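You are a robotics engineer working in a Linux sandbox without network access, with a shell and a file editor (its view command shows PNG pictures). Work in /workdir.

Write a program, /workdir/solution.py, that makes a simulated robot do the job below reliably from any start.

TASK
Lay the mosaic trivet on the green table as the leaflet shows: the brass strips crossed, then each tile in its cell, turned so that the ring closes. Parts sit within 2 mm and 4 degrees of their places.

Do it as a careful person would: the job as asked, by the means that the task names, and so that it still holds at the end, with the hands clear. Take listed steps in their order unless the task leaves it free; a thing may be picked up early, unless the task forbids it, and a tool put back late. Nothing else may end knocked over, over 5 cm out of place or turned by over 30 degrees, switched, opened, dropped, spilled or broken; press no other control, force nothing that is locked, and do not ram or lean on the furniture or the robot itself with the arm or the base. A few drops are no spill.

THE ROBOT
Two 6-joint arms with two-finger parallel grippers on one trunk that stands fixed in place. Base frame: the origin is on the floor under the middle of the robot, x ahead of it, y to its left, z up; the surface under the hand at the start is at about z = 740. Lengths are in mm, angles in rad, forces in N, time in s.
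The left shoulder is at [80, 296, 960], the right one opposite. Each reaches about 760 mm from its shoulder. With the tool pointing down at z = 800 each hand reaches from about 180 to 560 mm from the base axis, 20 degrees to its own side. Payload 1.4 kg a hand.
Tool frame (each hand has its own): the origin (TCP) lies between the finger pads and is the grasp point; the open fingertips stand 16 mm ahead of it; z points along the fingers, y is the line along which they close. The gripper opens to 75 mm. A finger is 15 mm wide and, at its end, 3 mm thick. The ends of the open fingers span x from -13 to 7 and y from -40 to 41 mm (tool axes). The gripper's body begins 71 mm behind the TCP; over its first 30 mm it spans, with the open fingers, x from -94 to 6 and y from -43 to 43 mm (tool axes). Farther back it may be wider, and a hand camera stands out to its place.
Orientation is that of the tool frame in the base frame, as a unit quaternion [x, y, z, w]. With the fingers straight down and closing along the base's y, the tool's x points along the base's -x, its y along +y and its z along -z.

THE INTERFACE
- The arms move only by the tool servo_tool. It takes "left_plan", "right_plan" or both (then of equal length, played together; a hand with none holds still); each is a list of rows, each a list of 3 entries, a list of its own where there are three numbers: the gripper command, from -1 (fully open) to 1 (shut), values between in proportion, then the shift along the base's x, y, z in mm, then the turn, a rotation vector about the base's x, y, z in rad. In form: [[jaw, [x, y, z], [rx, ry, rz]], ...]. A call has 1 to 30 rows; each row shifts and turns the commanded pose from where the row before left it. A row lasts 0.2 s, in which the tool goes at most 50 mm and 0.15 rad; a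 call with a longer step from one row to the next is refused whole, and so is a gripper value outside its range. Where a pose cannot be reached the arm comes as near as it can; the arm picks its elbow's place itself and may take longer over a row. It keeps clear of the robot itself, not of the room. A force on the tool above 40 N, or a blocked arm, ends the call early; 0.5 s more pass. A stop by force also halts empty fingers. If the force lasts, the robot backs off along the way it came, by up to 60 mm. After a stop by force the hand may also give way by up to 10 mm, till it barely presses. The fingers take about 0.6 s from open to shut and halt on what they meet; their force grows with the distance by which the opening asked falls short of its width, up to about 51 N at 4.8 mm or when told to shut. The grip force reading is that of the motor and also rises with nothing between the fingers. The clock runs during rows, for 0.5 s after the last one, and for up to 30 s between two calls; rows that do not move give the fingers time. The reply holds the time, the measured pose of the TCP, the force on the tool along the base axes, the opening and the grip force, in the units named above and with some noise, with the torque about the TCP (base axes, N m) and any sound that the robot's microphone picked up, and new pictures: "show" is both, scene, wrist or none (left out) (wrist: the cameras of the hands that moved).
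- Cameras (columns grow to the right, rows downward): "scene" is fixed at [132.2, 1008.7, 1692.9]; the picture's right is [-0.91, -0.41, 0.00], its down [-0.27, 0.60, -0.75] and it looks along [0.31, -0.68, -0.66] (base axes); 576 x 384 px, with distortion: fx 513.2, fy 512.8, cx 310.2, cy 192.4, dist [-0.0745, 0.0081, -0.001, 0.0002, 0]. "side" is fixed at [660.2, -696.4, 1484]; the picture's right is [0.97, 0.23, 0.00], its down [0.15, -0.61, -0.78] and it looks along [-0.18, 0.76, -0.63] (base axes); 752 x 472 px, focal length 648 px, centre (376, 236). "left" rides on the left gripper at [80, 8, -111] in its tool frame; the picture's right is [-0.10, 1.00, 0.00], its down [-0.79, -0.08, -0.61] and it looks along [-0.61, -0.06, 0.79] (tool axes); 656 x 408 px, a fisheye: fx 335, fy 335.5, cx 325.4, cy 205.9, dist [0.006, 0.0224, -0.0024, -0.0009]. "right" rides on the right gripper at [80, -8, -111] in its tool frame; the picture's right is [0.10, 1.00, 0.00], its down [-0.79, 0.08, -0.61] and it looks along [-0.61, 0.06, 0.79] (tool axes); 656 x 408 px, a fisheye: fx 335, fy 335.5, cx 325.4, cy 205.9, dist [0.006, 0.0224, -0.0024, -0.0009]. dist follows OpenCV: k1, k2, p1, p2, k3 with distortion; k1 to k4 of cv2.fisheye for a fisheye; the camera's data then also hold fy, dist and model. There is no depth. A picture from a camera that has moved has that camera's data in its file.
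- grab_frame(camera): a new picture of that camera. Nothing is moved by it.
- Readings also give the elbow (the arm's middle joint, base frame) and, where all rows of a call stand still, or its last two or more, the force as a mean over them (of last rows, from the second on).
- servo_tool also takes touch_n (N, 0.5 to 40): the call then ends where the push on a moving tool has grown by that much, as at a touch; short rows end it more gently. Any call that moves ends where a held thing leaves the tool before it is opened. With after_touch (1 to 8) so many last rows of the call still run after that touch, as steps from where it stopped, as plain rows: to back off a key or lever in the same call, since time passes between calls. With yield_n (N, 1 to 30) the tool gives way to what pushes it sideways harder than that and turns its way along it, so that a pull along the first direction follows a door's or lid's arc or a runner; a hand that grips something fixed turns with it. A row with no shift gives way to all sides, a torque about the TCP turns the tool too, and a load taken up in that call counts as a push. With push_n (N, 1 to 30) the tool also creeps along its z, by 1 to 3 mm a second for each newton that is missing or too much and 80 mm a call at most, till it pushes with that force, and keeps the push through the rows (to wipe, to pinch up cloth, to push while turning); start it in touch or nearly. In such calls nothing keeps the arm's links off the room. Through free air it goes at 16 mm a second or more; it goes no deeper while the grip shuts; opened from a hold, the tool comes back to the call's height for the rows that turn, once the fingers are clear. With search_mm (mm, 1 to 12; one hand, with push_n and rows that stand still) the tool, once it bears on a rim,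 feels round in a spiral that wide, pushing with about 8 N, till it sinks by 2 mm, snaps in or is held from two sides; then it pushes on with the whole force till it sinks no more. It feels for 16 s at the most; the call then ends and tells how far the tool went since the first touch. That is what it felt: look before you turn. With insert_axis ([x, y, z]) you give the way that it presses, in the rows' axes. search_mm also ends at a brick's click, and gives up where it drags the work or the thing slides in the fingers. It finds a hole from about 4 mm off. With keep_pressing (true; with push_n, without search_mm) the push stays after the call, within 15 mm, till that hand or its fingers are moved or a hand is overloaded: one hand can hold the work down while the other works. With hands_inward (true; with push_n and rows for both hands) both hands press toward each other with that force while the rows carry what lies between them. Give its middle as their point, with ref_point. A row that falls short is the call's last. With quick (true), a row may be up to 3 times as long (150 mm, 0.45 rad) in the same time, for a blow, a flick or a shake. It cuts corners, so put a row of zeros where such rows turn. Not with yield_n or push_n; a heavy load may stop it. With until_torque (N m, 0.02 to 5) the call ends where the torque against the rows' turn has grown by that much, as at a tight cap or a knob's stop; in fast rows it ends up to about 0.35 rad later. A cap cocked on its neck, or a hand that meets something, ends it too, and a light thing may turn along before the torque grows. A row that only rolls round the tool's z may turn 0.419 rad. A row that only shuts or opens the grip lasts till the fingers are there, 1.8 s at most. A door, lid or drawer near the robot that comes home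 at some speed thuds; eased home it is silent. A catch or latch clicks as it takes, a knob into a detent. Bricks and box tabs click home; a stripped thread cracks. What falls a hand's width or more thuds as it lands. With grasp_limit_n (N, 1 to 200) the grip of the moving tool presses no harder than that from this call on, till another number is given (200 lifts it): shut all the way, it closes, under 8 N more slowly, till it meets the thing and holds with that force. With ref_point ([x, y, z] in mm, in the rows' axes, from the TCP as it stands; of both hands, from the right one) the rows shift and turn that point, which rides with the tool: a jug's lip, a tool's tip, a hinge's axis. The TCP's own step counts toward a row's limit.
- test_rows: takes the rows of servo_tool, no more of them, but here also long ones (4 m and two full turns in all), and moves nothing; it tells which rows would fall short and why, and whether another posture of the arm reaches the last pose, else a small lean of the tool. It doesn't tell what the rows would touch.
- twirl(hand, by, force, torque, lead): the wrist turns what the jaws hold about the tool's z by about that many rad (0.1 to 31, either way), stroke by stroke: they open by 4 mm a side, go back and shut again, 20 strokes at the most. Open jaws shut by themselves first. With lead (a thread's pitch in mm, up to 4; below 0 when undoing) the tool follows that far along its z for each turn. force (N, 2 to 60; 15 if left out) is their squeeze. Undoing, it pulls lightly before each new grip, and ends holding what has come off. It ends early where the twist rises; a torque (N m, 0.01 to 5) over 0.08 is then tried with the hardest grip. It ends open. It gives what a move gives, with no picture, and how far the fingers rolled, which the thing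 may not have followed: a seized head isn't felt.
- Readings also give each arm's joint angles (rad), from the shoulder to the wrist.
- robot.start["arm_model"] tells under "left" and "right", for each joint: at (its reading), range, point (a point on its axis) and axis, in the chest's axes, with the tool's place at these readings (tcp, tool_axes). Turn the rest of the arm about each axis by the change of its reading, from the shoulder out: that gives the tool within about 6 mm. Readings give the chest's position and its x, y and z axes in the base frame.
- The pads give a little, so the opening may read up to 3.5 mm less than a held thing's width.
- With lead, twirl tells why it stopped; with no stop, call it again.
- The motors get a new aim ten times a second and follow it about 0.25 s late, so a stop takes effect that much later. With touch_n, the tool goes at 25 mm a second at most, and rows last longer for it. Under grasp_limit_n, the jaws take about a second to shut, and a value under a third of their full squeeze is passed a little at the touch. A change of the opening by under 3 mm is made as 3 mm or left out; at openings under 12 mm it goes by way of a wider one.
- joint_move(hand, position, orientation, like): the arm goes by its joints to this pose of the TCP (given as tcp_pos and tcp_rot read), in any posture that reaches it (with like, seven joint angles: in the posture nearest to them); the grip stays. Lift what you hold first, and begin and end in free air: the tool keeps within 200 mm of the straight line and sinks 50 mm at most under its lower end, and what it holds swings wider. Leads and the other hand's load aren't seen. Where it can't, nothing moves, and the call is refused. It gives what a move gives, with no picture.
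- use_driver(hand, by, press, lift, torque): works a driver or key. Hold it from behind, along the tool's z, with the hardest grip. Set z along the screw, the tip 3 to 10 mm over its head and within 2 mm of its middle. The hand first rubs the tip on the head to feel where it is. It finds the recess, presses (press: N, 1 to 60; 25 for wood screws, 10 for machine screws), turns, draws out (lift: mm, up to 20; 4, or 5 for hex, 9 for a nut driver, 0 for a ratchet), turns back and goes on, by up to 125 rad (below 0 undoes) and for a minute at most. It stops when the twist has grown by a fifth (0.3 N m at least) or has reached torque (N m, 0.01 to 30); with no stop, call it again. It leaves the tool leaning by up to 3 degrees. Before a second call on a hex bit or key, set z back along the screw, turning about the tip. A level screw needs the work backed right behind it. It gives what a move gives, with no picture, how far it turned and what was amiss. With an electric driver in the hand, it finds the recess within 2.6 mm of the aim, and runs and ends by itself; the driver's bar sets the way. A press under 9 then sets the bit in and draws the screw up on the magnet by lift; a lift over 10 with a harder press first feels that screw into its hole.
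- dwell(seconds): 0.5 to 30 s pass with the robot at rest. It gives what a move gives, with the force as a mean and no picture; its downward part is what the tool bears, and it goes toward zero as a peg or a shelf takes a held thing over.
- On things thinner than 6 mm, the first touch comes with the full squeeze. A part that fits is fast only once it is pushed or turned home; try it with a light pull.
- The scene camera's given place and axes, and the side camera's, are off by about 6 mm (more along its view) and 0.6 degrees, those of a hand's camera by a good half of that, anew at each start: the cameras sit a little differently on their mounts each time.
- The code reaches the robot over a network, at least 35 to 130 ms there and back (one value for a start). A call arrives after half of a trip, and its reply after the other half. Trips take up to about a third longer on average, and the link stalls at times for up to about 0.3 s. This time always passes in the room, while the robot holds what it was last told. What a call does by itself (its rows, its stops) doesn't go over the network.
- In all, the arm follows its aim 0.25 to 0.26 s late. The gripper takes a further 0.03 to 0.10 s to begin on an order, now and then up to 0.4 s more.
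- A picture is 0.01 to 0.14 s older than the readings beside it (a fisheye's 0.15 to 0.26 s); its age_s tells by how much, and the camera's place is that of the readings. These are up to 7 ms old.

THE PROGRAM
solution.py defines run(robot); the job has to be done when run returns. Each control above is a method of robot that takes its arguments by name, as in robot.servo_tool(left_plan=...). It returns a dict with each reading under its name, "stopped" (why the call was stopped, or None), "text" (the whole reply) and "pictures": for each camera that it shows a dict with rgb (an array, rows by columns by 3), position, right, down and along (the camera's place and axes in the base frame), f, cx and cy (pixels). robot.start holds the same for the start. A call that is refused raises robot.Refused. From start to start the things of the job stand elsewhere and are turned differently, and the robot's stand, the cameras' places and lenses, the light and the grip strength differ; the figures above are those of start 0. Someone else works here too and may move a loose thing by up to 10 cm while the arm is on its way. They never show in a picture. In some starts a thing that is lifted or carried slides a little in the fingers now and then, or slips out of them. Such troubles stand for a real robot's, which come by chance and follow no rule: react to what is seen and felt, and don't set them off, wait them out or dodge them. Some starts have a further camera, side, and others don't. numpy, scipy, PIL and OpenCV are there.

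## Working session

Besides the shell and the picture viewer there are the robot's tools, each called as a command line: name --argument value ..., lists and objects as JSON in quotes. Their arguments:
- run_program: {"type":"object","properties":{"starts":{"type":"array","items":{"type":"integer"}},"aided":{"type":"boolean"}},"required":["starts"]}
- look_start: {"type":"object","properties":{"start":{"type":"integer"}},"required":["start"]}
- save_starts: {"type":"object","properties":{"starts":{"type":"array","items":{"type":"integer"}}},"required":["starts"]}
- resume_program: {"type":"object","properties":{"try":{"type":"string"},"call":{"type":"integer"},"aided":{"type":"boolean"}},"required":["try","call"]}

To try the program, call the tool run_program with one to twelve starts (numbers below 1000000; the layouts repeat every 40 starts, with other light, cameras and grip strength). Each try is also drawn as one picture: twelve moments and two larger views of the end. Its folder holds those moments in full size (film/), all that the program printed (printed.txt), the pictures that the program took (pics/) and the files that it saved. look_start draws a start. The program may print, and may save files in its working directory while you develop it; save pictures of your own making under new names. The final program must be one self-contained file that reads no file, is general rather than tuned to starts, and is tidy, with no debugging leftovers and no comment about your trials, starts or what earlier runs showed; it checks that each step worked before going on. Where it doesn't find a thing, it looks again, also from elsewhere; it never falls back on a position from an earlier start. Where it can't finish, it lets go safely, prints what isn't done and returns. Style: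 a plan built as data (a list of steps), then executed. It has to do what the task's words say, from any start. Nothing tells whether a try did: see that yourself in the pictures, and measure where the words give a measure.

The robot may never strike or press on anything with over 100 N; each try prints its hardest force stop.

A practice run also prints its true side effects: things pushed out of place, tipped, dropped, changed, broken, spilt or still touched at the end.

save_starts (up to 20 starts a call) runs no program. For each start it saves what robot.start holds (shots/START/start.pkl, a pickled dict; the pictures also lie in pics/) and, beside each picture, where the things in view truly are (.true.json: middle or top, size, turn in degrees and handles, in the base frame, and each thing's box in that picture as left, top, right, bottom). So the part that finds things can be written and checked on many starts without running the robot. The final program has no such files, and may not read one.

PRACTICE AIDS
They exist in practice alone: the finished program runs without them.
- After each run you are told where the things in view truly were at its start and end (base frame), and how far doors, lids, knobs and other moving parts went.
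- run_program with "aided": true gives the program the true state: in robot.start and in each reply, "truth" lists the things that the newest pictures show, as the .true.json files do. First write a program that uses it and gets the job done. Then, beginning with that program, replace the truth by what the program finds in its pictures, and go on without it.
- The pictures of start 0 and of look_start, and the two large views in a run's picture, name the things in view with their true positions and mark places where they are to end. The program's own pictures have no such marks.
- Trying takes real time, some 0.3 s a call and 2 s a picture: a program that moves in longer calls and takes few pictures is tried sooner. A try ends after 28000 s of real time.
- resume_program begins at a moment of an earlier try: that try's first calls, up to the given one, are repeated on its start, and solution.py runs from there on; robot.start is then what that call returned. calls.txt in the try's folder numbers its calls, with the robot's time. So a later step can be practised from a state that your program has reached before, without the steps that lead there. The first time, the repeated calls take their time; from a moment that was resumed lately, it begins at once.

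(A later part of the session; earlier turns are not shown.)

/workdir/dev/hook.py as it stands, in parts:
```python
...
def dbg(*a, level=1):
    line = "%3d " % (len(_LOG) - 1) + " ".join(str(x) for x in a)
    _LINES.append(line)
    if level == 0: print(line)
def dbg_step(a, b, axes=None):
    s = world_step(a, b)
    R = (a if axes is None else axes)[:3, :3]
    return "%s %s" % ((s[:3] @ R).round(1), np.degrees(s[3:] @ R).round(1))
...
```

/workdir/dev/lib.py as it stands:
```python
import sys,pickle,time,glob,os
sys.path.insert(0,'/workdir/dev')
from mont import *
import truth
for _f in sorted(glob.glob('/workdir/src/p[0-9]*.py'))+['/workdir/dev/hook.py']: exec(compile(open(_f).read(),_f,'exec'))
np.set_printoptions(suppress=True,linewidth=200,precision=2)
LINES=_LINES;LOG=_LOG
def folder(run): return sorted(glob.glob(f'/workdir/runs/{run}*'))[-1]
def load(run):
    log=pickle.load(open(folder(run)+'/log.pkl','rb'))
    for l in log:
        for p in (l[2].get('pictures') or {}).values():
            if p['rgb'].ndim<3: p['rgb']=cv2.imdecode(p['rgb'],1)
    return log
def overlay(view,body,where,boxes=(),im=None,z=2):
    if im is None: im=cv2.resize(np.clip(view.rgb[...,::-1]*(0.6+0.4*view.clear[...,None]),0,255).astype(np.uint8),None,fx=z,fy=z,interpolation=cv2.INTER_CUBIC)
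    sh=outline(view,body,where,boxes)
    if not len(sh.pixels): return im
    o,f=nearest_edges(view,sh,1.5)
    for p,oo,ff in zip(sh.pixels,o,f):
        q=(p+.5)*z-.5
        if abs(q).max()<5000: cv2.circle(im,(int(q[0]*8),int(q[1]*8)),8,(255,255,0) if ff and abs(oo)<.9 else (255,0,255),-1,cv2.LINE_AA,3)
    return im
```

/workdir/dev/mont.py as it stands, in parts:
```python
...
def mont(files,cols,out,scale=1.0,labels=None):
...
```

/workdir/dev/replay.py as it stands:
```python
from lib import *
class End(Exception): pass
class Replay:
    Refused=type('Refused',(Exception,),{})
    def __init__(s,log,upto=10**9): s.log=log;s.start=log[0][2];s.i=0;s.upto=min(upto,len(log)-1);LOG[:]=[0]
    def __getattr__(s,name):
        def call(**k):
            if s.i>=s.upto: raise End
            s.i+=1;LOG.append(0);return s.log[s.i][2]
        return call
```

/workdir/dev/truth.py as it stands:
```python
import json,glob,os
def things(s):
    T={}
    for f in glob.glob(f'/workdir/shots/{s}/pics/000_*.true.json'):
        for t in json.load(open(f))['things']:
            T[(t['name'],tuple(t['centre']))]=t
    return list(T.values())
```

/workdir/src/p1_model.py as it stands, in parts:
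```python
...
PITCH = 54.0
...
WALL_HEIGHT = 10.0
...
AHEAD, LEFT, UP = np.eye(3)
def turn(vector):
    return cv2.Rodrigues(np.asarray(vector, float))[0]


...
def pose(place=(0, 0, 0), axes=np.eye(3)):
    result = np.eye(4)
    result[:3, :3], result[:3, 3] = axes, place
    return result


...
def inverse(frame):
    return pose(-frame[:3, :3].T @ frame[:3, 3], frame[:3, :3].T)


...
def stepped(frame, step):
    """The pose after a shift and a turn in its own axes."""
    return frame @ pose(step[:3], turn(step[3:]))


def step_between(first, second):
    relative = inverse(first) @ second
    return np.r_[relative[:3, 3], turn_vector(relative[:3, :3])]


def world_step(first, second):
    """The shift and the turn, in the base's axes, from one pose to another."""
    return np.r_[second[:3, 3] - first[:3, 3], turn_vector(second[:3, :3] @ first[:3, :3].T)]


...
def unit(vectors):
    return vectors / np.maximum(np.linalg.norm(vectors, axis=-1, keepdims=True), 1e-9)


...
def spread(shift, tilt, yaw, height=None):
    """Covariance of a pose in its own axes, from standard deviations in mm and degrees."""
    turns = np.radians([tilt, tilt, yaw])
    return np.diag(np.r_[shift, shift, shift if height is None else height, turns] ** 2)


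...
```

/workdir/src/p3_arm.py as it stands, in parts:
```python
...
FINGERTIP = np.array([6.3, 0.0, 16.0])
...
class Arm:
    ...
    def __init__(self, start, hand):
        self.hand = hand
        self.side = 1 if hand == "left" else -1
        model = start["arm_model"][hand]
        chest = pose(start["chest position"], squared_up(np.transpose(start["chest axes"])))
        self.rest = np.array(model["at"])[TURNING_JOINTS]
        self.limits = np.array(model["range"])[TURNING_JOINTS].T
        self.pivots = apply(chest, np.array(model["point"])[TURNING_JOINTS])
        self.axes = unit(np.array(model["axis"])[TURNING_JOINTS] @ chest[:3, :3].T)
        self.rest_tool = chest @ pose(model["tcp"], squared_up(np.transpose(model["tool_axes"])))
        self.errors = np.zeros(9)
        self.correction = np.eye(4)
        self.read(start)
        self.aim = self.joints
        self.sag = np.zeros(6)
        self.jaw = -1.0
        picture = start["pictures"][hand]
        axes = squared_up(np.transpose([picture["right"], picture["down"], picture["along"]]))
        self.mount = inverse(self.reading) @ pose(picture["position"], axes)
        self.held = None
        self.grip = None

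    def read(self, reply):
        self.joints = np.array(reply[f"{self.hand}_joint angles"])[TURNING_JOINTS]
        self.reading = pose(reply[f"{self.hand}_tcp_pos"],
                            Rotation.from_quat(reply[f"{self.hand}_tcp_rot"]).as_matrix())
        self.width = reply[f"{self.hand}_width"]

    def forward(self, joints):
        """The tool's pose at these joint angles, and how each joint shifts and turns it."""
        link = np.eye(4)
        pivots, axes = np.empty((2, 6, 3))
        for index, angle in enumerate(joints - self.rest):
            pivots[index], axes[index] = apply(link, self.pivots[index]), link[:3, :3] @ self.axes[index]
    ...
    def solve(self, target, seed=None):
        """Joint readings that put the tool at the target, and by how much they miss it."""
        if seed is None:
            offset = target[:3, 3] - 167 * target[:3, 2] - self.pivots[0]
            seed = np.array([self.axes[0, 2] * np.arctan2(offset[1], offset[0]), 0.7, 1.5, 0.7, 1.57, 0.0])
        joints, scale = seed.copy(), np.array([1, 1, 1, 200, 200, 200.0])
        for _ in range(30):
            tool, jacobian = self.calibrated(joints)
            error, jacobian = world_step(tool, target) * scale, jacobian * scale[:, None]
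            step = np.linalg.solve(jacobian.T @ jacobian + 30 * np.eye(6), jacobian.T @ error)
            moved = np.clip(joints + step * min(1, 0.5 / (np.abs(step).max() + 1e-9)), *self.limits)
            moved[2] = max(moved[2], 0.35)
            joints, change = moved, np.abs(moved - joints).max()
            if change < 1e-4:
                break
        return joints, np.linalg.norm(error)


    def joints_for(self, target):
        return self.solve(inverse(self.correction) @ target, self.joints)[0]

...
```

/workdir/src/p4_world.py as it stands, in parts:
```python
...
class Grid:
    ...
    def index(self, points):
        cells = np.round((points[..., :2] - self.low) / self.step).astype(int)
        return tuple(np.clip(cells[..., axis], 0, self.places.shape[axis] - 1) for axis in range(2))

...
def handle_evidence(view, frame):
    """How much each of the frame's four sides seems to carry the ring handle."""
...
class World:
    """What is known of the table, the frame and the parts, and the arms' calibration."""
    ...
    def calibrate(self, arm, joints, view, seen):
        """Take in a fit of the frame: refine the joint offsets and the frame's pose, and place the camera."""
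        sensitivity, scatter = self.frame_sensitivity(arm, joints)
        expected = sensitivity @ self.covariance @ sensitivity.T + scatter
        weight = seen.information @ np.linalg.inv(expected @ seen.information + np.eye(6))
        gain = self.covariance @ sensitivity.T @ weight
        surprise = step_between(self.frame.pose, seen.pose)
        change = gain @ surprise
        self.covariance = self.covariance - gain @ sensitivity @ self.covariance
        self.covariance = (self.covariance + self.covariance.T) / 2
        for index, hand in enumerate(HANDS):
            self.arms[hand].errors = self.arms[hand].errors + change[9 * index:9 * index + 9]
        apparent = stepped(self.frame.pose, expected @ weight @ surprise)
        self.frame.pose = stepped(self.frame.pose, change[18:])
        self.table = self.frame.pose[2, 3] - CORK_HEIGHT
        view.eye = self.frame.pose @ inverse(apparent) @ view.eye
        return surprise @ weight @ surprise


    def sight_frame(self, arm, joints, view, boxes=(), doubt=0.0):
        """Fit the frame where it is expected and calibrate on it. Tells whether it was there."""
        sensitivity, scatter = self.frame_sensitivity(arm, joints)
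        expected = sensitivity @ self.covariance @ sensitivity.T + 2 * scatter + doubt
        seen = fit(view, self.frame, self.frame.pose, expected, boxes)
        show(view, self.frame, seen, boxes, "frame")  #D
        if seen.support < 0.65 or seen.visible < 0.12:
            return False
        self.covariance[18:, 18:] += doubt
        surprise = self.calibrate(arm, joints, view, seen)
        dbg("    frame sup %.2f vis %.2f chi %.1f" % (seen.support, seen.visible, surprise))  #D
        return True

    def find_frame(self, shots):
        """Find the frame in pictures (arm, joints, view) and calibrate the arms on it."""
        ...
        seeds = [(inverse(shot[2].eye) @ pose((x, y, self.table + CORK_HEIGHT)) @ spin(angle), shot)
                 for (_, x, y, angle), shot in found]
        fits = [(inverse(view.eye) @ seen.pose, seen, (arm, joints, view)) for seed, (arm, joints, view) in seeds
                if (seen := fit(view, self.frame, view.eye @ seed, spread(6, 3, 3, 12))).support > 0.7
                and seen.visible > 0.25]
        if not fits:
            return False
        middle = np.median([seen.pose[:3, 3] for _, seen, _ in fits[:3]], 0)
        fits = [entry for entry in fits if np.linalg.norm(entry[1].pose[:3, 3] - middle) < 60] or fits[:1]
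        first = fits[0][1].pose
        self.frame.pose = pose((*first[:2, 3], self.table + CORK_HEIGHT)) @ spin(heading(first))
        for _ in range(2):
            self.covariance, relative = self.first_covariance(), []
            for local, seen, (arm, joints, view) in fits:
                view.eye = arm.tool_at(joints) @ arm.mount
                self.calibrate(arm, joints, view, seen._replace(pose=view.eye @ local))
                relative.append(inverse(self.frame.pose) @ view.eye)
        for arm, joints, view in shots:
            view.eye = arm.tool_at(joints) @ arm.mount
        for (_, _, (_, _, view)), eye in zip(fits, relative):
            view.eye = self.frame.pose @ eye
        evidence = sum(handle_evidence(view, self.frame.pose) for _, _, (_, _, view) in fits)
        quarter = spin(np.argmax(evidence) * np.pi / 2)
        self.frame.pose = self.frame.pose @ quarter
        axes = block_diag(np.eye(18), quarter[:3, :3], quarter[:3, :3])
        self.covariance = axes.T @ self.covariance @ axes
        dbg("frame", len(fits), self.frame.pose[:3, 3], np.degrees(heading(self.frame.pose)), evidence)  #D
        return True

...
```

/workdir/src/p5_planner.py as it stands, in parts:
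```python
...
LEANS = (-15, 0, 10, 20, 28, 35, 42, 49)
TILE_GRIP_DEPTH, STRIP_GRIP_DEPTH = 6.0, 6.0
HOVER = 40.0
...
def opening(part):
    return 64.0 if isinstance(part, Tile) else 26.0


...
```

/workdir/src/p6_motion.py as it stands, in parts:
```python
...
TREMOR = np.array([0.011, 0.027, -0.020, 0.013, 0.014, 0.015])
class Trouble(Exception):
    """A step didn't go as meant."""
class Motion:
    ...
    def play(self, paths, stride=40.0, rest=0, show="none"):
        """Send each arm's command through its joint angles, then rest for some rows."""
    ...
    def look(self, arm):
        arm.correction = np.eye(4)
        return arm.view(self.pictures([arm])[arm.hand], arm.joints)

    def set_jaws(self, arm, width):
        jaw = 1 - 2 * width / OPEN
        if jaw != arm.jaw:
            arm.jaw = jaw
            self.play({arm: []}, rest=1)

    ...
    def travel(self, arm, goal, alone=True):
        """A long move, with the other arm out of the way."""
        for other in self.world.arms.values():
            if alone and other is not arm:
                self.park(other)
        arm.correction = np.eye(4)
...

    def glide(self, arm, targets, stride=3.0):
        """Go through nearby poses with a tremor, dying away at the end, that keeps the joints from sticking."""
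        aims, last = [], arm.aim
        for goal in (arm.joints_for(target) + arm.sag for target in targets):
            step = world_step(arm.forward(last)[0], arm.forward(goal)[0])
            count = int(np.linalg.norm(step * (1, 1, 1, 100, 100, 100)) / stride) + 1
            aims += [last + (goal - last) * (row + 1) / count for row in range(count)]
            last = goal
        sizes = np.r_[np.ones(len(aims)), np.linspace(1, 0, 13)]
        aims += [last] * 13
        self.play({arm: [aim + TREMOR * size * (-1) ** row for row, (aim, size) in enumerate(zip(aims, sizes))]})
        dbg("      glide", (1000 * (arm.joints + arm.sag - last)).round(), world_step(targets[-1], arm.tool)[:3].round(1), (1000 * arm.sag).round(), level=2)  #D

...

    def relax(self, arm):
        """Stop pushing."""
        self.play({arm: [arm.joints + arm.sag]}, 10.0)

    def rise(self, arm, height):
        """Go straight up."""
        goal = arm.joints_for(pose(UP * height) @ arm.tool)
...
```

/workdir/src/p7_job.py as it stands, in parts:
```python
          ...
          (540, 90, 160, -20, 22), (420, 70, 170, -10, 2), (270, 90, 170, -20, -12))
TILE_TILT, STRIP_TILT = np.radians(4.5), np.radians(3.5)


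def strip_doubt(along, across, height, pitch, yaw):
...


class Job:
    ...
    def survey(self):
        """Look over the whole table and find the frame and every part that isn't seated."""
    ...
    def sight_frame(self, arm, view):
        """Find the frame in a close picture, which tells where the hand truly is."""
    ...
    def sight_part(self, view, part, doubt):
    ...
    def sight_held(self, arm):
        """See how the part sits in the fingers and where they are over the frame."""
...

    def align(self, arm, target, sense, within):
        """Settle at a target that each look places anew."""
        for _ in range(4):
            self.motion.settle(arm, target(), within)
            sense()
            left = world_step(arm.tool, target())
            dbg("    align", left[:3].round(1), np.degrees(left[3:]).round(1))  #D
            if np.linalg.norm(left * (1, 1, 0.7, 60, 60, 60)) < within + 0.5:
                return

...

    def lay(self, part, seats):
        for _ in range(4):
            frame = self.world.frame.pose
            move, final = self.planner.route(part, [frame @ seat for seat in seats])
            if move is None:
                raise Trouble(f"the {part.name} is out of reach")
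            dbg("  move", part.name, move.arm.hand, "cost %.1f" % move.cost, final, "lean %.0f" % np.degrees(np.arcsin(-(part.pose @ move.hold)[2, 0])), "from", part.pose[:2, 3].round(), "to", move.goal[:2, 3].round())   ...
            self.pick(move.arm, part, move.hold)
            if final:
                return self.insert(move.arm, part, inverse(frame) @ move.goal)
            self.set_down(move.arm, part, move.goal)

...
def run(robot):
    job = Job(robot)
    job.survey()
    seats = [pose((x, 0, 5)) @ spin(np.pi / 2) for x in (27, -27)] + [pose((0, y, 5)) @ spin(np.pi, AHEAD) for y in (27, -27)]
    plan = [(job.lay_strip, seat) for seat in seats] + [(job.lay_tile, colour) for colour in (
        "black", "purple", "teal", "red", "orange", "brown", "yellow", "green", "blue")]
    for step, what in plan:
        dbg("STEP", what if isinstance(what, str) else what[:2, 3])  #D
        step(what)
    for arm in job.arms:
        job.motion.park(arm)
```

```bash
cd /workdir && cat > dev/t9.py <<'EOF'
from lib import *
from replay import Replay,End
log=load(sys.argv[1])
orig=World.calibrate;ims=[]
def cal(s,arm,j,view,seen):
    st=step_between(s.frame.pose,seen.pose)
    if arm.hand=='right' and len(ims)<4: ims.append(overlay(view,s.frame,seen.pose,z=1.2)[::-1,::-1].copy());print(j,arm.forward(j)[0][:3,3],np.sqrt(np.diag(np.linalg.inv(seen.information)))*[1,1,1,57,57,57])
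    c=orig(s,arm,j,view,seen);return c
World.calibrate=cal
job=Job(Replay(log));job.survey()
mont(ims,2,'/workdir/view/a.png',1)
for l in log[:13]:
    if l[2]['pictures']: print(l[2]['right_tcp_pos'],l[2]['right_joint angles'],l[2]['pictures']['right']['age_s'])
EOF
python dev/t9.py 013
```

```text
[0.41 0.86 0.9  1.   1.59 0.07] [536.54 -90.55 905.23] [0.16 0.36 0.32 0.08 0.12 0.1 ]
[0.54 0.78 1.   1.32 1.58 0.35] [419.63 -68.75 914.24] [0.35 0.34 0.44 0.14 0.17 0.12]
[-0.13  0.29  1.82  1.33  1.61 -0.12] [ 280.5  -339.43  921.95] [1.03 1.96 1.2  0.15 0.18 0.18]
[-0.12  0.63  1.24  1.27  1.57 -0.12] [ 439.86 -348.3   917.72] [0.82 1.54 1.11 0.12 0.23 0.16]
[298.3, -406.2, 958.8] [-0.354, 0.115, 0.0, 1.789, 1.236, 1.58, -0.354] 0.173
[268.8, -91.6, 911.7] [0.696, 0.45, 0.0, 1.599, 1.286, 1.504, 0.342] 0.195
[420.2, -69.2, 914.3] [0.538, 0.78, 0.0, 0.997, 1.319, 1.578, 0.354] 0.197
[536.5, -90.0, 904.7] [0.415, 0.86, 0.0, 0.902, 0.998, 1.592, 0.065] 0.192
[557.3, -301.1, 900.6] [-0.005, 0.778, 0.0, 1.059, 0.962, 1.518, -0.166] 0.18
[440.1, -348.4, 917.7] [-0.115, 0.632, 0.0, 1.239, 1.274, 1.566, -0.12] 0.195
[281.0, -339.4, 922.0] [-0.127, 0.286, 0.0, 1.824, 1.326, 1.606, -0.124] 0.187
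```

View /workdir/view/a.png

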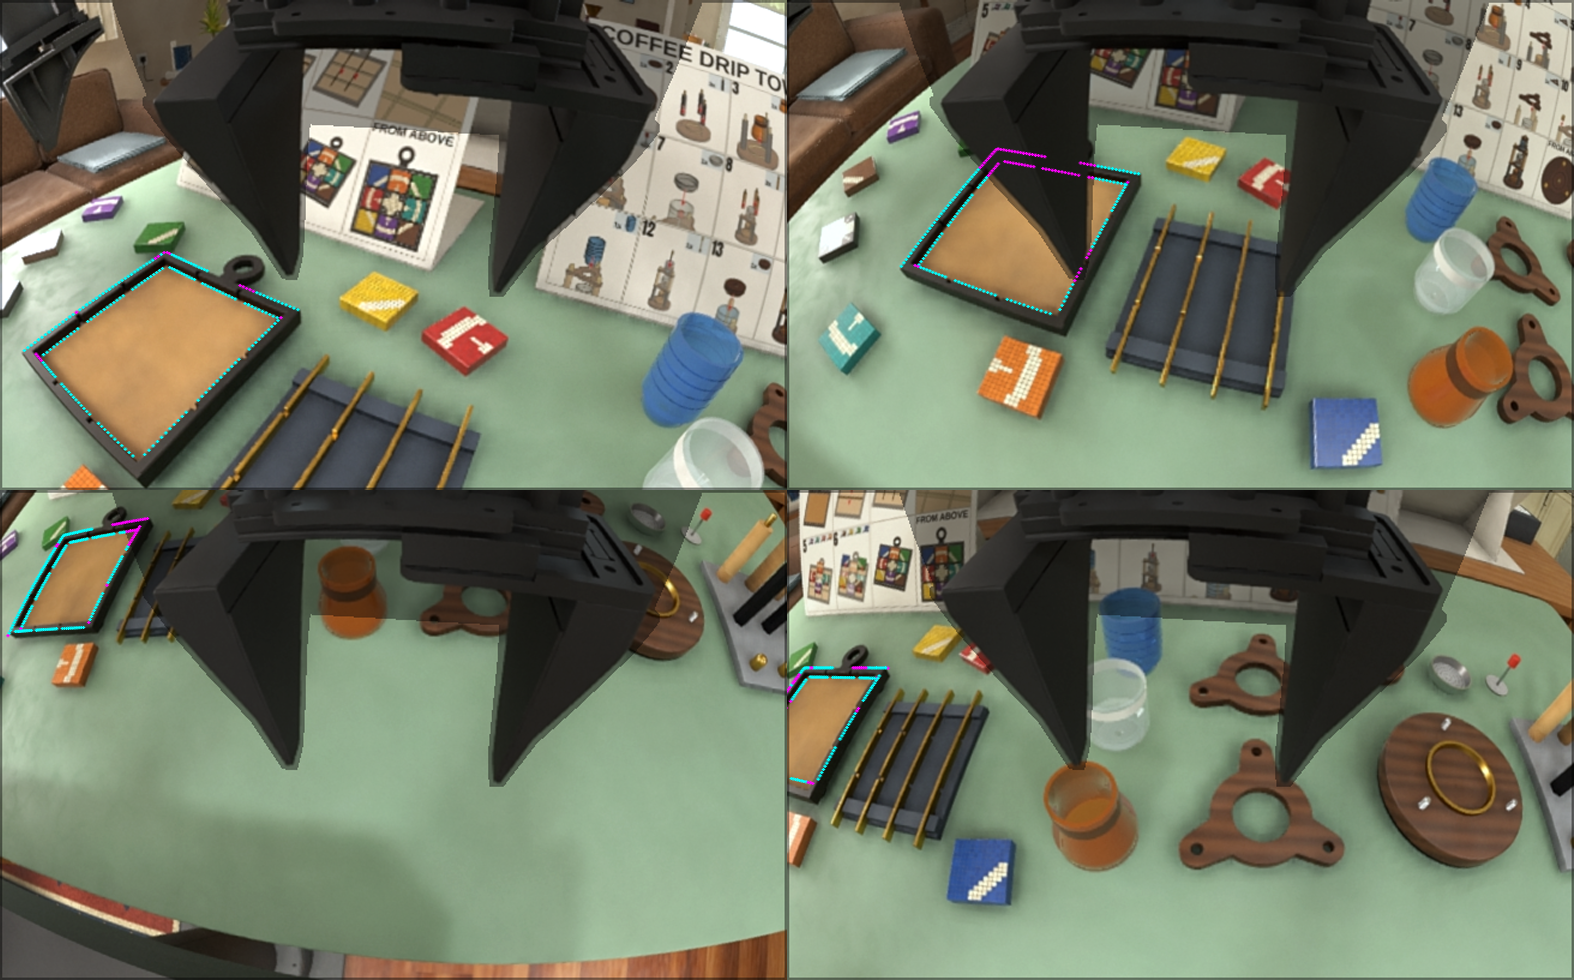

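```bash
cd /workdir && python - <<'EOF'
import re
def sub(f,a,b):
    s=open(f).read(); assert s.count(a)==1,(f,a,s.count(a)); open(f,'w').write(s.replace(a,b))
# calibration gating
sub('src/p4_world.py','''        gain = self.covariance @ sensitivity.T @ weight
        surprise = step_between(self.frame.pose, seen.pose)
''','''        gain = self.covariance @ sensitivity.T @ weight
        surprise = step_between(self.frame.pose, seen.pose)
        dbg("    frame sup %.2f vis %.2f chi %.1f" % (seen.support, seen.visible, surprise @ weight @ surprise))  #D
        if surprise @ weight @ surprise > 25:
            return False
''')
sub('src/p4_world.py','''        return surprise @ weight @ surprise


''','''        return True

''')
sub('src/p4_world.py','''        self.covariance[18:, 18:] += doubt
        surprise = self.calibrate(arm, joints, view, seen)
        dbg("    frame sup %.2f vis %.2f chi %.1f" % (seen.support, seen.visible, surprise))  #D
        return True
''','''        self.covariance[18:, 18:] += doubt
        return self.calibrate(arm, joints, view, seen)
''')
sub('src/p4_world.py','''        fits = [entry for entry in fits if np.linalg.norm(entry[1].pose[:3, 3] - middle) < 60] or fits[:1]
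''','''        fits = [entry for entry in fits if np.linalg.norm(entry[1].pose[:3, 3] - middle) < 60
                and np.linalg.norm(entry[0][:3, 3]) < 480] or fits[:1]
''')
sub('src/p4_world.py','''                self.calibrate(arm, joints, view, seen._replace(pose=view.eye @ local))
                relative.append(inverse(self.frame.pose) @ view.eye)
''','''                if self.calibrate(arm, joints, view, seen._replace(pose=view.eye @ local)):
                    relative.append((view, inverse(self.frame.pose) @ view.eye))
''')
sub('src/p4_world.py','''        for (_, _, (_, _, view)), eye in zip(fits, relative):
            view.eye = self.frame.pose @ eye
        evidence = sum(handle_evidence(view, self.frame.pose) for _, _, (_, _, view) in fits)
''','''        for view, eye in relative:
            view.eye = self.frame.pose @ eye
        evidence = sum(handle_evidence(view, self.frame.pose) for view, _ in relative)
''')
sub('src/p3_arm.py','''        self.width = reply[f"{self.hand}_width"]
''','''        self.width = reply[f"{self.hand}_width"]
        # The tool's place is read more finely than the joints are.
        tool, jacobian = self.forward(self.joints)
        weighted = jacobian.T / np.repeat([0.12, 0.0007], 3) ** 2
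        self.joints += np.linalg.solve(weighted @ jacobian + np.eye(6) / 0.0006 ** 2,
                                       weighted @ world_step(tool, self.reading))
''')
sub('src/p3_arm.py','''np.linalg.norm(error)


''','''np.linalg.norm(error)

''')
s=open('src/p6_motion.py').read()
a=s.index('    def glide(');b=s.index('    def relax(')
s=s[:a]+'''    def glide(self, arm, legs, tail):
        """Go through nearby poses (rows, pose) with a tremor that keeps the joints from sticking."""
        aims = [arm.aim]
        for rows, target in legs:
            aims += list(np.linspace(aims[-1], arm.joints_for(target) + arm.sag, rows + 1)[1:])
        sizes = np.r_[np.ones(len(aims) - 1), np.linspace(1, 0, tail)]
        aims = aims[1:] + aims[-1:] * tail
        self.play({arm: [aim + TREMOR * size * (-1) ** row for row, (aim, size) in enumerate(zip(aims, sizes))]})
        dbg("      glide", (1000 * (arm.joints + arm.sag - aims[-1])).round(), world_step(target, arm.tool)[:3].round(1), (1000 * arm.sag).round(), level=2)  #D

    def settle(self, arm, target):
        """Come to rest at a pose in free air, learning how far the joints hang behind their command."""
        rows = int(np.linalg.norm(world_step(arm.tool, target) * (1, 1, 1, 100, 100, 100)) / 7) + 1
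        self.glide(arm, [(rows, target)], 12)
        arm.settlings += 1
        arm.sag = np.clip(arm.sag + (arm.joints_for(target) - arm.joints) / (arm.settlings + 0.8), -0.05, 0.05)

'''+s[b:]
s=s.replace('''        arm.correction = np.eye(4)
        self.play({arm: [joints + arm.sag''','''        arm.correction, arm.sag, arm.settlings = np.eye(4), arm.sag / 2, 0
        self.play({arm: [joints + arm.sag''')
open('src/p6_motion.py','w').write(s)
sub('src/p3_arm.py','''        self.sag = np.zeros(6)
''','''        self.sag = np.zeros(6)
        self.settlings = 0
''')
sub('src/p5_planner.py','TILE_GRIP_DEPTH, STRIP_GRIP_DEPTH = 6.0, 6.0','TILE_GRIP_DEPTH, STRIP_GRIP_DEPTH = 6.5, 7.0')

s=open('src/p7_job.py').read()
s=s.replace('''TILE_TILT, STRIP_TILT = np.radians(4.5), np.radians(3.5)
''','''
# A part goes in tilted, so that one corner or end leads. A leg of its way takes some rows and
# ends with the lead so far short of its place, so deep under the rim and so far aside, and with
# the part so tilted and so turned about the lead (degrees). Aims beyond a contact press on it.
Leg = namedtuple("Leg", "rows short depth aside tilt swing")
Way = namedtuple("Way", "hover catch home")
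STRIP_WAY = Way(Leg(0, 2.5, -5, 0, 3.5, 0),
                (Leg(3, 2.5, 3, 0, 3.5, 0), Leg(2, 2.5, 5, 3, 3.5, 0), Leg(4, 2.5, 6, -3, 3.5, 0),
                 Leg(2, 2.5, 7, 0, 3.5, 0)),
                (Leg(3, -4, 9, 0, 3.5, 0), Leg(2, -6, 10, 2.5, 3.5, 0), Leg(4, -6, 11, -2.5, 3.5, 0),
                 Leg(3, -6, 12, 0, 1, 0), Leg(3, -6, 13, 0, 0, 2), Leg(6, -6, 14, 0, 0, -2),
                 Leg(3, -3, 16, 0, 0, 0)))
TILE_WAY = Way(Leg(0, 2.5, -5, 0, 4.5, 0),
               (Leg(5, 2.5, 7, 0, 4.5, 0),),
               (Leg(4, -5, 8, 0, 4.5, 0), Leg(2, -5, 9, 0, 3.5, 2), Leg(4, -5, 10, 0, 2, -2),
                Leg(3, -3, 13, 0, 0, 0)))
''')
a=s.index('    def align(');b=s.index('    def lay(self')
s=s[:a]+'''    def align(self, arm, target, point, within):
        """Settle till a point that rides with the tool is near enough, along, across and in height."""
        for _ in range(5):
            across = target[:3, 1] * (1, 1, 0)
            miss = (arm.tool @ point - target @ point)[:3] @ np.c_[np.cross(across, UP), across, UP]
            yaw = np.degrees(world_step(target, arm.tool)[5])
            dbg("    align", miss.round(1), yaw.round(1))  #D
            if (np.abs(np.r_[miss, yaw]) < within).all():
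                return
            self.motion.settle(arm, target)

    # ---- picking up

    def pick(self, arm, part, hold):
        motion, tile = self.motion, isinstance(part, Tile)
        motion.set_jaws(arm, opening(part))
        grasp = part.pose @ hold
        motion.travel(arm, pose(UP * HOVER + unit(grasp[:3, 0] * (1, 1, 0)) * (0 if tile else 35)) @ grasp)
        self.sight_part(motion.look(arm), part, spread(8, 2, 6, 4) if tile else strip_doubt(6, 5, 3, 0.1, 3))
        motion.play({arm: [arm.joints_for(pose(UP * 22) @ part.pose @ hold) + arm.sag]}, 15.0)
        motion.settle(arm, pose(UP * 1) @ part.pose @ hold)
        self.sight_part(motion.look(arm), part, spread(2, 1, 2) if tile else strip_doubt(2, 2, 0.5, 0.1, 1))
        self.align(arm, part.pose @ hold, np.r_[0, 0, FINGERTIP[2], 1], (4, 3, 1.8, 2.5) if tile else (4, 1.5, 2, 1.2))
        motion.set_jaws(arm, 0)
        dbg("    width", arm.width)  #D
        if not -3.6 < arm.width - 2 * part.half[1] < 1:
            raise Trouble(f"the {part.name} isn't between the fingers")
        slip = step_between(inverse(hold), inverse(arm.tool) @ part.pose)
        closing = np.tile(np.abs(hold[:3, 1]) > 0.5, 2)
        arm.held, arm.grip = part, stepped(inverse(hold), slip * (closing ^ [True, True, True, False, False, False]))
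        motion.rise(arm, 30)

    # ---- setting down

    def let_go(self, arm, width):
        part = arm.held
        part.pose = arm.tool @ arm.grip
        self.motion.relax(arm)
        arm.held = None
        self.motion.set_jaws(arm, width)
        self.motion.rise(arm, 30)

    def set_down(self, arm, part, goal):
        self.motion.travel(arm, pose(UP * 15) @ goal @ inverse(arm.grip))
        self.motion.glide(arm, [(6, pose(UP * -5) @ goal @ inverse(arm.grip))], 5)
        self.let_go(arm, opening(part))
        part.pose = goal

    def insert(self, arm, part, seat):
        """Lower the part's leading corner into its seat, push it against the sides there, and then down."""
        frame, motion, tile = self.world.frame, self.motion, isinstance(part, Tile)
        way = TILE_WAY if tile else STRIP_WAY
        lead = np.round(unit((seat @ inverse(arm.grip))[:3, 0] * (1, 1, 0)))
        if tile:
            sideways = np.cross(UP, lead)
            taken = [np.linalg.norm(other.seat[:3, 3] - seat[:3, 3] - PITCH * sideways) < 9 for other in frame.parts]
            lead = lead + sideways * (-1 if any(taken) else 1)
        corner = seat[:3, 3] + lead * part.half[0] - UP * part.half[2]
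        leading = inverse(seat) @ np.r_[corner, 1]

        def tool(leg):
            place = corner - lead * leg.short + np.cross(UP, lead) * leg.aside + UP * (WALL_HEIGHT - leg.depth)
            axes = turn(UP * np.radians(leg.swing)) @ turn(np.cross(UP, lead) * np.radians(leg.tilt))
            return frame.pose @ pose(place, axes) @ pose(-corner) @ seat @ inverse(arm.grip)

        def where():
            return inverse(frame.pose) @ arm.tool @ arm.grip

        report = lambda name: dbg("   ", name, "lead", ((where() @ leading)[:3] - corner).round(1), dbg_step(seat, where(), np.eye(4)), lead[:2], arm.width)  #D
        motion.travel(arm, tool(way.hover._replace(depth=-20)))
        for _ in range(4):
            self.sight_held(arm)
            motion.settle(arm, tool(way.hover))
            self.sight_frame(arm, motion.look(arm))
            self.align(arm, tool(way.hover), arm.grip @ leading, (1.8, 1.8, 4, 1) if tile else (1.5, 1.2, 4, 0.8))
            motion.glide(arm, [(leg.rows, tool(leg)) for leg in way.catch], 3)
            report("catch")  #D
            if (where() @ leading)[2] < WALL_HEIGHT - 1.8:
                motion.glide(arm, [(leg.rows, tool(leg)) for leg in way.home], 4)
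                report("home")  #D
                if where()[2, 3] - seat[2, 3] < (6 if tile else 2.5):
                    break
            self.motion.look(arm)  #D
            motion.rise(arm, 22)
        else:
            raise Trouble(f"the {part.name} doesn't go in")
        self.let_go(arm, 53 if tile else 14)
        motion.set_jaws(arm, opening(part))
        view = motion.look(arm)
        self.sight_frame(arm, view)
        part.pose = frame.pose @ seat
        self.sight_part(view, part, spread(2, 4, 2, 3) if tile else strip_doubt(2, 1, 3, 2, 1))
        dbg("    RESULT", dbg_step(frame.pose @ seat, part.pose, frame.pose))  #D
        part.seat = seat
        frame.parts.append(part)
        if part in self.world.strips:
            self.world.strips.remove(part)

'''+s[b:]
s=s.replace('''        dbg("STEP", what if isinstance(what, str) else what[:2, 3])  #D
        step(what)
''','''        dbg("STEP", what if isinstance(what, str) else what[:2, 3])  #D
        step(what)
''')
open('src/p7_job.py','w').write(s)
EOF
sed -i 's/    line = "%3d " % (len(_LOG) - 1) + /    line = "%3d " % (len(_LOG) - 1) + /' dev/hook.py
./build.sh && python dev/t4.py 0 19 2>&1 | cut -c1-600
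```

```text
1513 solution.py
0 15 s [' -1     frame sup 1.00 vis 0.83 chi 0.1', ' -1     frame sup 0.97 vis 0.85 chi 0.6', ' -1     frame sup 0.90 vis 1.00 chi 1.7', ' -1     frame sup 0.97 vis 0.67 chi 1.3', ' -1     frame sup 0.92 vis 0.74 chi 1.4', ' -1     frame sup 1.00 vis 0.59 chi 0.9', ' -1     frame sup 1.00 vis 0.83 chi 0.0', ' -1     frame sup 0.97 vis 0.85 chi 0.4', ' -1     frame sup 0.90 vis 1.00 chi 0.0', ' -1     frame sup 0.97 vis 0.67 chi 1.2', ' -1     frame sup 0.92 vis 0.74 chi 1.3', ' -1     frame sup 1.00 vis 0.59 chi 1.1', ' -1 frame 6 [532.25 109.54 751.56] 0.11118694179714894 [ 43.12   1.03  -0.9
    bla:l0.1/20 ora:l0.3/28 red:r3.8S/49 pur:l1.5S/35 tea:l2.3/-16 gre:l5.8S/35 blu:l7.0/42 yel:r12.9/50 bro:l5.1/20 look0.3 look0.3 look0.3 look0.2 6.7
19 15 s [' -1     frame sup 0.89 vis 1.00 chi 0.1', ' -1     frame sup 1.00 vis 0.88 chi 4.4', ' -1     frame sup 0.92 vis 0.69 chi 2.1', ' -1     frame sup 0.95 vis 0.82 chi 83.2', ' -1     frame sup 0.97 vis 0.67 chi 0.6', ' -1     frame sup 0.87 vis 0.84 chi 51.2', ' -1     frame sup 0.96 vis 0.47 chi 5.2', ' -1     frame sup 0.89 vis 1.00 chi 0.0', ' -1     frame sup 1.00 vis 0.88 chi 0.1', ' -1     frame sup 0.92 vis 0.69 chi 1.5', ' -1     frame sup 0.95 vis 0.82 chi 84.2', ' -1     frame sup 0.97 vis 0.67 chi 0.7', ' -1     frame sup 0.87 vis 0.84 chi 52.4', ' -1     frame sup 0.96 vis 
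    bla:l2.2/49 ora:r0.2/29 red:r7.1S/41 pur:r0.0/20 tea:l0.6S/19 gre:r6.7/42 blu:r6.2S/20 yel:r5.9S/41 bro:l8.5/42 look0.7 look0.3 look0.3 look1.7 5.1
```

run_program --starts '[0,1,2,3]'

```text
start 0: the program ran to its end; ended at 93 s after 37 calls; force stops 0; side effects: none; picture: runs/015_start0/film.png
truly, at the start (base frame, mm): brass strip middle [508.0, -23.0, 753.0], turned 1.0 degrees; brass strip middle [509.0, -59.0, 753.0], turned 1.0 degrees; brass strip middle [510.0, -95.0, 753.0], turned 1.0 degrees; brass strip middle [510.0, -131.0, 753.0], turned 1.0 degrees; blue mosaic tile middle [422.0, -195.0, 746.0], turned -80.0 degrees; orange mosaic tile middle [400.0, 41.0, 746.0], turned -178.0 degrees; green mosaic tile middle [649.0, 255.0, 746.0], turned 33.0 degrees; red mosaic tile middle [663.0, -105.0, 746.0], turned -116.0 degrees; black mosaic tile middle [453.0, 336.0, 746.0], turned -44.0 degrees; teal mosaic tile middle [364.0, 220.0, 746.0], turned 168.0 degrees; yellow mosaic tile middle [677.0, -22.0, 746.0], turned 170.0 degrees; purple mosaic tile middle [654.0, 413.0, 746.0], turned 131.0 degrees; brown mosaic tile middle [545.0, 398.0, 746.0], turned 56.0 degrees; amber carafe middle [470.0, -280.0, 774.0], turned -90.0 degrees; walnut ring middle [510.0, -404.0, 745.0], turned -86.0 degrees; trivet frame middle [555.0, 110.0, 751.0], turned -90.0 degrees
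truly, at the end (base frame, mm): brass strip middle [557.0, 110.0, 757.0], turned -90.0 degrees; brass strip middle [509.0, -58.0, 753.0], turned 1.0 degrees; brass strip middle [509.0, -94.0, 753.0], turned 1.0 degrees; brass strip middle [510.0, -130.0, 753.0], turned 1.0 degrees; blue mosaic tile middle [422.0, -195.0, 746.0], turned -80.0 degrees; orange mosaic tile middle [400.0, 41.0, 746.0], turned -178.0 degrees; green mosaic tile middle [649.0, 255.0, 746.0], turned 33.0 degrees; red mosaic tile middle [663.0, -105.0, 746.0], turned -116.0 degrees; black mosaic tile middle [453.0, 336.0, 746.0], turned -44.0 degrees; teal mosaic tile middle [364.0, 220.0, 746.0], turned 168.0 degrees; yellow mosaic tile middle [677.0, -22.0, 746.0], turned 170.0 degrees; purple mosaic tile middle [654.0, 413.0, 746.0], turned 131.0 degrees; brown mosaic tile middle [545.0, 398.0, 746.0], turned 56.0 degrees; trivet frame middle [555.0, 110.0, 751.0], turned -90.0 degrees; strip holder middle [509.0, -76.0, 747.0], turned -89.0 degrees; amber carafe middle [470.0, -280.0, 774.0], turned -90.0 degrees
.py", line 1445, in lay_strip
    return self.lay(strip, [seat, seat @ spin(np.pi)])
           ~~~~~~~~^^^^^^^^^^^^^^^^^^^^^^^^^^^^^^^^^^^
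  File "solution.py", line 1437, in lay
    return self.insert(move.arm, part, inverse(frame) @ move.goal)
           ~~~~~~~~~~~^^^^^^^^^^^^^^^^^^^^^^^^^^^^^^^^^^^^^^^^^^^^
  File "solution.py", line 1421, in insert
    self.sight_part(view, part, spread(2, 4, 2, 3) if tile else strip_doubt(2, 1, 3, 2, 1))
    ~~~~~~~~~~~~~~~^^^^^^^^^^^^^^^^^^^^^^^^^^^^^^^^^^^^^^^^^^^^^^^^^^^^^^^^^^^^^^^^^^^^^^^^
  File "solution.py", line 1297, in sight_part
    raise Trouble(f"the {part.name} isn't where it was")
<run_path>.Trouble: the brass strip isn't where it was

calls 38 pictures 22 cpu 18

start 1: the program ran to its end; ended at 55 s after 21 calls; force stops 0; side effects: none; picture: runs/015_start1/film.png
truly, at the start (base frame, mm): brass strip middle [391.0, -109.0, 745.0], turned -179.0 degrees; brass strip middle [475.0, -172.0, 753.0], turned 0.0 degrees; brass strip middle [475.0, -208.0, 753.0], turned 0.0 degrees; brass strip middle [475.0, -244.0, 753.0], turned 0.0 degrees; blue mosaic tile middle [511.0, -304.0, 746.0], turned -169.0 degrees; orange mosaic tile middle [463.0, 150.0, 746.0], turned -29.0 degrees; green mosaic tile middle [556.0, 311.0, 746.0], turned 53.0 degrees; red mosaic tile middle [662.0, -302.0, 746.0], turned 169.0 degrees; black mosaic tile middle [408.0, 262.0, 746.0], turned 150.0 degrees; teal mosaic tile middle [662.0, 148.0, 746.0], turned 111.0 degrees; yellow mosaic tile middle [616.0, -199.0, 746.0], turned 53.0 degrees; purple mosaic tile middle [430.0, 344.0, 746.0], turned 159.0 degrees; brown mosaic tile middle [662.0, 274.0, 746.0], turned 87.0 degrees; amber carafe middle [420.0, -380.0, 774.0], turned -90.0 degrees; walnut ring middle [460.0, -504.0, 745.0], turned -86.0 degrees; grounds glass middle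 [515.0, -380.0, 774.0], turned -90.0 degrees
truly, at the end (base frame, mm): brass strip middle [391.0, -109.0, 745.0], turned -179.0 degrees; brass strip middle [475.0, -172.0, 753.0], turned 0.0 degrees; brass strip middle [475.0, -208.0, 753.0], turned 0.0 degrees; brass strip middle [475.0, -244.0, 753.0], turned 0.0 degrees; blue mosaic tile middle [511.0, -304.0, 746.0], turned -169.0 degrees; orange mosaic tile middle [463.0, 150.0, 746.0], turned -29.0 degrees; green mosaic tile middle [556.0, 311.0, 746.0], turned 53.0 degrees; red mosaic tile middle [662.0, -302.0, 746.0], turned 169.0 degrees; black mosaic tile middle [408.0, 262.0, 746.0], turned 150.0 degrees; teal mosaic tile middle [662.0, 148.0, 746.0], turned 111.0 degrees; yellow mosaic tile middle [616.0, -199.0, 746.0], turned 53.0 degrees; purple mosaic tile middle [430.0, 344.0, 746.0], turned 159.0 degrees; brown mosaic tile middle [662.0, 274.0, 746.0], turned 87.0 degrees; strip holder middle [475.0, -190.0, 747.0], turned -90.0 degrees; trivet frame middle [505.0, 10.0, 751.0], turned -90.0 degrees; amber carafe middle [420.0, -380.0, 774.0], turned -90.0 degrees
 ~~~~^^^^^^
  File "solution.py", line 1445, in lay_strip
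    return self.lay(strip, [seat, seat @ spin(np.pi)])
           ~~~~~~~~^^^^^^^^^^^^^^^^^^^^^^^^^^^^^^^^^^^
  File "solution.py", line 1435, in lay
    self.pick(move.arm, part, move.hold)
    ~~~~~~~~~^^^^^^^^^^^^^^^^^^^^^^^^^^^
  File "solution.py", line 1351, in pick
    self.sight_part(motion.look(arm), part, spread(2, 1, 2) if tile else strip_doubt(2, 2, 0.5, 0.1, 1))
    ~~~~~~~~~~~~~~~^^^^^^^^^^^^^^^^^^^^^^^^^^^^^^^^^^^^^^^^^^^^^^^^^^^^^^^^^^^^^^^^^^^^^^^^^^^^^^^^^^^^^
  File "solution.py", line 1297, in sight_part
    raise Trouble(f"the {part.name} isn't where it was")
<run_path>.Trouble: the brass strip isn't where it was

calls 22 pictures 19 cpu 17

start 2: the program ran to its end; ended at 40 s after 16 calls; force stops 0; side effects: none; picture: runs/015_start2/film.png
truly, at the start (base frame, mm): brass strip middle [478.0, -213.0, 753.0], turned -10.0 degrees; brass strip middle [278.0, -68.0, 745.0], turned -108.0 degrees; brass strip middle [466.0, -284.0, 753.0], turned -10.0 degrees; brass strip middle [460.0, -319.0, 753.0], turned -10.0 degrees; blue mosaic tile middle [674.0, -225.0, 746.0], turned -2.0 degrees; orange mosaic tile middle [408.0, 203.0, 746.0], turned -71.0 degrees; green mosaic tile middle [572.0, 133.0, 746.0], turned -152.0 degrees; red mosaic tile middle [652.0, -329.0, 746.0], turned 177.0 degrees; black mosaic tile middle [664.0, 30.0, 746.0], turned -106.0 degrees; teal mosaic tile middle [689.0, 284.0, 746.0], turned 7.0 degrees; yellow mosaic tile middle [656.0, -107.0, 746.0], turned -159.0 degrees; purple mosaic tile middle [587.0, 253.0, 746.0], turned 76.0 degrees; brown mosaic tile middle [491.0, 188.0, 746.0], turned -169.0 degrees; trivet frame middle [504.0, -40.0, 751.0], turned -90.0 degrees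; strip holder middle [469.0, -266.0, 747.0], turned -100.0 degrees; amber carafe middle [420.0, -430.0, 774.0], turned -90.0 degrees
truly, at the end (base frame, mm): brass strip middle [478.0, -213.0, 753.0], turned -10.0 degrees; brass strip middle [278.0, -68.0, 745.0], turned -108.0 degrees; brass strip middle [466.0, -284.0, 753.0], turned -10.0 degrees; brass strip middle [460.0, -319.0, 753.0], turned -10.0 degrees; blue mosaic tile middle [674.0, -225.0, 746.0], turned -2.0 degrees; orange mosaic tile middle [408.0, 203.0, 746.0], turned -71.0 degrees; green mosaic tile middle [572.0, 133.0, 746.0], turned -152.0 degrees; red mosaic tile middle [652.0, -329.0, 746.0], turned 177.0 degrees; black mosaic tile middle [664.0, 30.0, 746.0], turned -106.0 degrees; teal mosaic tile middle [689.0, 284.0, 746.0], turned 7.0 degrees; yellow mosaic tile middle [656.0, -107.0, 746.0], turned -159.0 degrees; purple mosaic tile middle [587.0, 253.0, 746.0], turned 76.0 degrees; brown mosaic tile middle [491.0, 188.0, 746.0], turned -169.0 degrees; trivet frame middle [504.0, -40.0, 751.0], turned -90.0 degrees; amber carafe middle [420.0, -430.0, 774.0], turned -90.0 degrees; grounds glass middle [515.0, -430.0, 774.0], turned -90.0 degrees
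Traceback (most recent call last):
  File "solution.py", line 1507, in run
    _run(_Logged(robot))
    ~~~~^^^^^^^^^^^^^^^^
  File "solution.py", line 1461, in run
    step(what)
    ~~~~^^^^^^
  File "solution.py", line 1443, in lay_strip
    self.inspect(strip)
    ~~~~~~~~~~~~^^^^^^^
  File "solution.py", line 1323, in inspect
    raise Trouble("the strip isn't where it was")
<run_path>.Trouble: the strip isn't where it was

calls 17 pictures 17 cpu 14

start 3: the program ran to its end; ended at 408 s after 178 calls; force stops 0; side effects: mt red is still touched; picture: runs/015_start3/film.png
truly, at the start (base frame, mm): brass strip middle [346.0, -83.0, 753.0], turned -4.0 degrees; brass strip middle [343.0, -119.0, 753.0], turned -4.0 degrees; brass strip middle [341.0, -155.0, 753.0], turned -4.0 degrees; brass strip middle [338.0, -191.0, 753.0], turned -4.0 degrees; blue mosaic tile middle [637.0, -136.0, 746.0], turned 98.0 degrees; orange mosaic tile middle [344.0, 367.0, 746.0], turned 52.0 degrees; green mosaic tile middle [429.0, 321.0, 746.0], turned -151.0 degrees; red mosaic tile middle [500.0, -174.0, 746.0], turned 129.0 degrees; black mosaic tile middle [660.0, 194.0, 746.0], turned -4.0 degrees; teal mosaic tile middle [583.0, 246.0, 746.0], turned -95.0 degrees; yellow mosaic tile middle [664.0, -9.0, 746.0], turned 94.0 degrees; purple mosaic tile middle [577.0, 324.0, 746.0], turned 158.0 degrees; brown mosaic tile middle [345.0, 278.0, 746.0], turned -60.0 degrees; amber carafe middle [420.0, -330.0, 774.0], turned -90.0 degrees; walnut ring middle [460.0, -454.0, 745.0], turned -86.0 degrees; grounds glass middle [515.0, -330.0, 774.0], turned -90.0 degrees
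truly, at the end (base frame, mm): brass strip middle [507.0, 60.0, 757.0], turned -90.0 degrees; brass strip middle [453.0, 60.0, 757.0], turned -90.0 degrees; brass strip middle [480.0, 87.0, 757.0], turned 0.0 degrees; brass strip middle [480.0, 33.0, 757.0], turned 0.0 degrees; blue mosaic tile middle [637.0, -136.0, 746.0], turned 98.0 degrees; orange mosaic tile middle [344.0, 367.0, 746.0], turned 52.0 degrees; green mosaic tile middle [429.0, 321.0, 746.0], turned -151.0 degrees; red mosaic tile middle [475.0, 114.0, 773.0], turned -90.0 degrees; black mosaic tile middle [480.0, 60.0, 758.0], turned 0.0 degrees; teal mosaic tile middle [479.0, 5.0, 758.0], turned -90.0 degrees; yellow mosaic tile middle [664.0, -9.0, 746.0], turned 94.0 degrees; purple mosaic tile middle [425.0, 60.0, 758.0], turned -90.0 degrees; brown mosaic tile middle [345.0, 278.0, 746.0], turned -60.0 degrees; trivet frame middle [504.0, 60.0, 751.0], turned -90.0 degrees; strip holder middle [342.0, -137.0, 747.0], turned -94.0 degrees; trivet leaflet middle [814.0, 127.0, 873.0], turned -91.0 degrees
 lay_tile
    self.lay(tile, [tile.home @ spin(quarter * np.pi / 2) for quarter in range(4 if tile.pattern == "centre" else 1)])
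    ~~~~~~~~^^^^^^^^^^^^^^^^^^^^^^^^^^^^^^^^^^^^^^^^^^^^^^^^^^^^^^^^^^^^^^^^^^^^^^^^^^^^^^^^^^^^^^^^^^^^^^^^^^^^^^^^^^
  File "solution.py", line 1437, in lay
    return self.insert(move.arm, part, inverse(frame) @ move.goal)
           ~~~~~~~~~~~^^^^^^^^^^^^^^^^^^^^^^^^^^^^^^^^^^^^^^^^^^^^
  File "solution.py", line 1403, in insert
    self.sight_frame(arm, motion.look(arm))
    ~~~~~~~~~~~~~~~~^^^^^^^^^^^^^^^^^^^^^^^
  File "solution.py", line 1288, in sight_frame
    raise Trouble("the frame isn't where it was")
<run_path>.Trouble: the frame isn't where it was

calls 179 pictures 59 cpu 35
```

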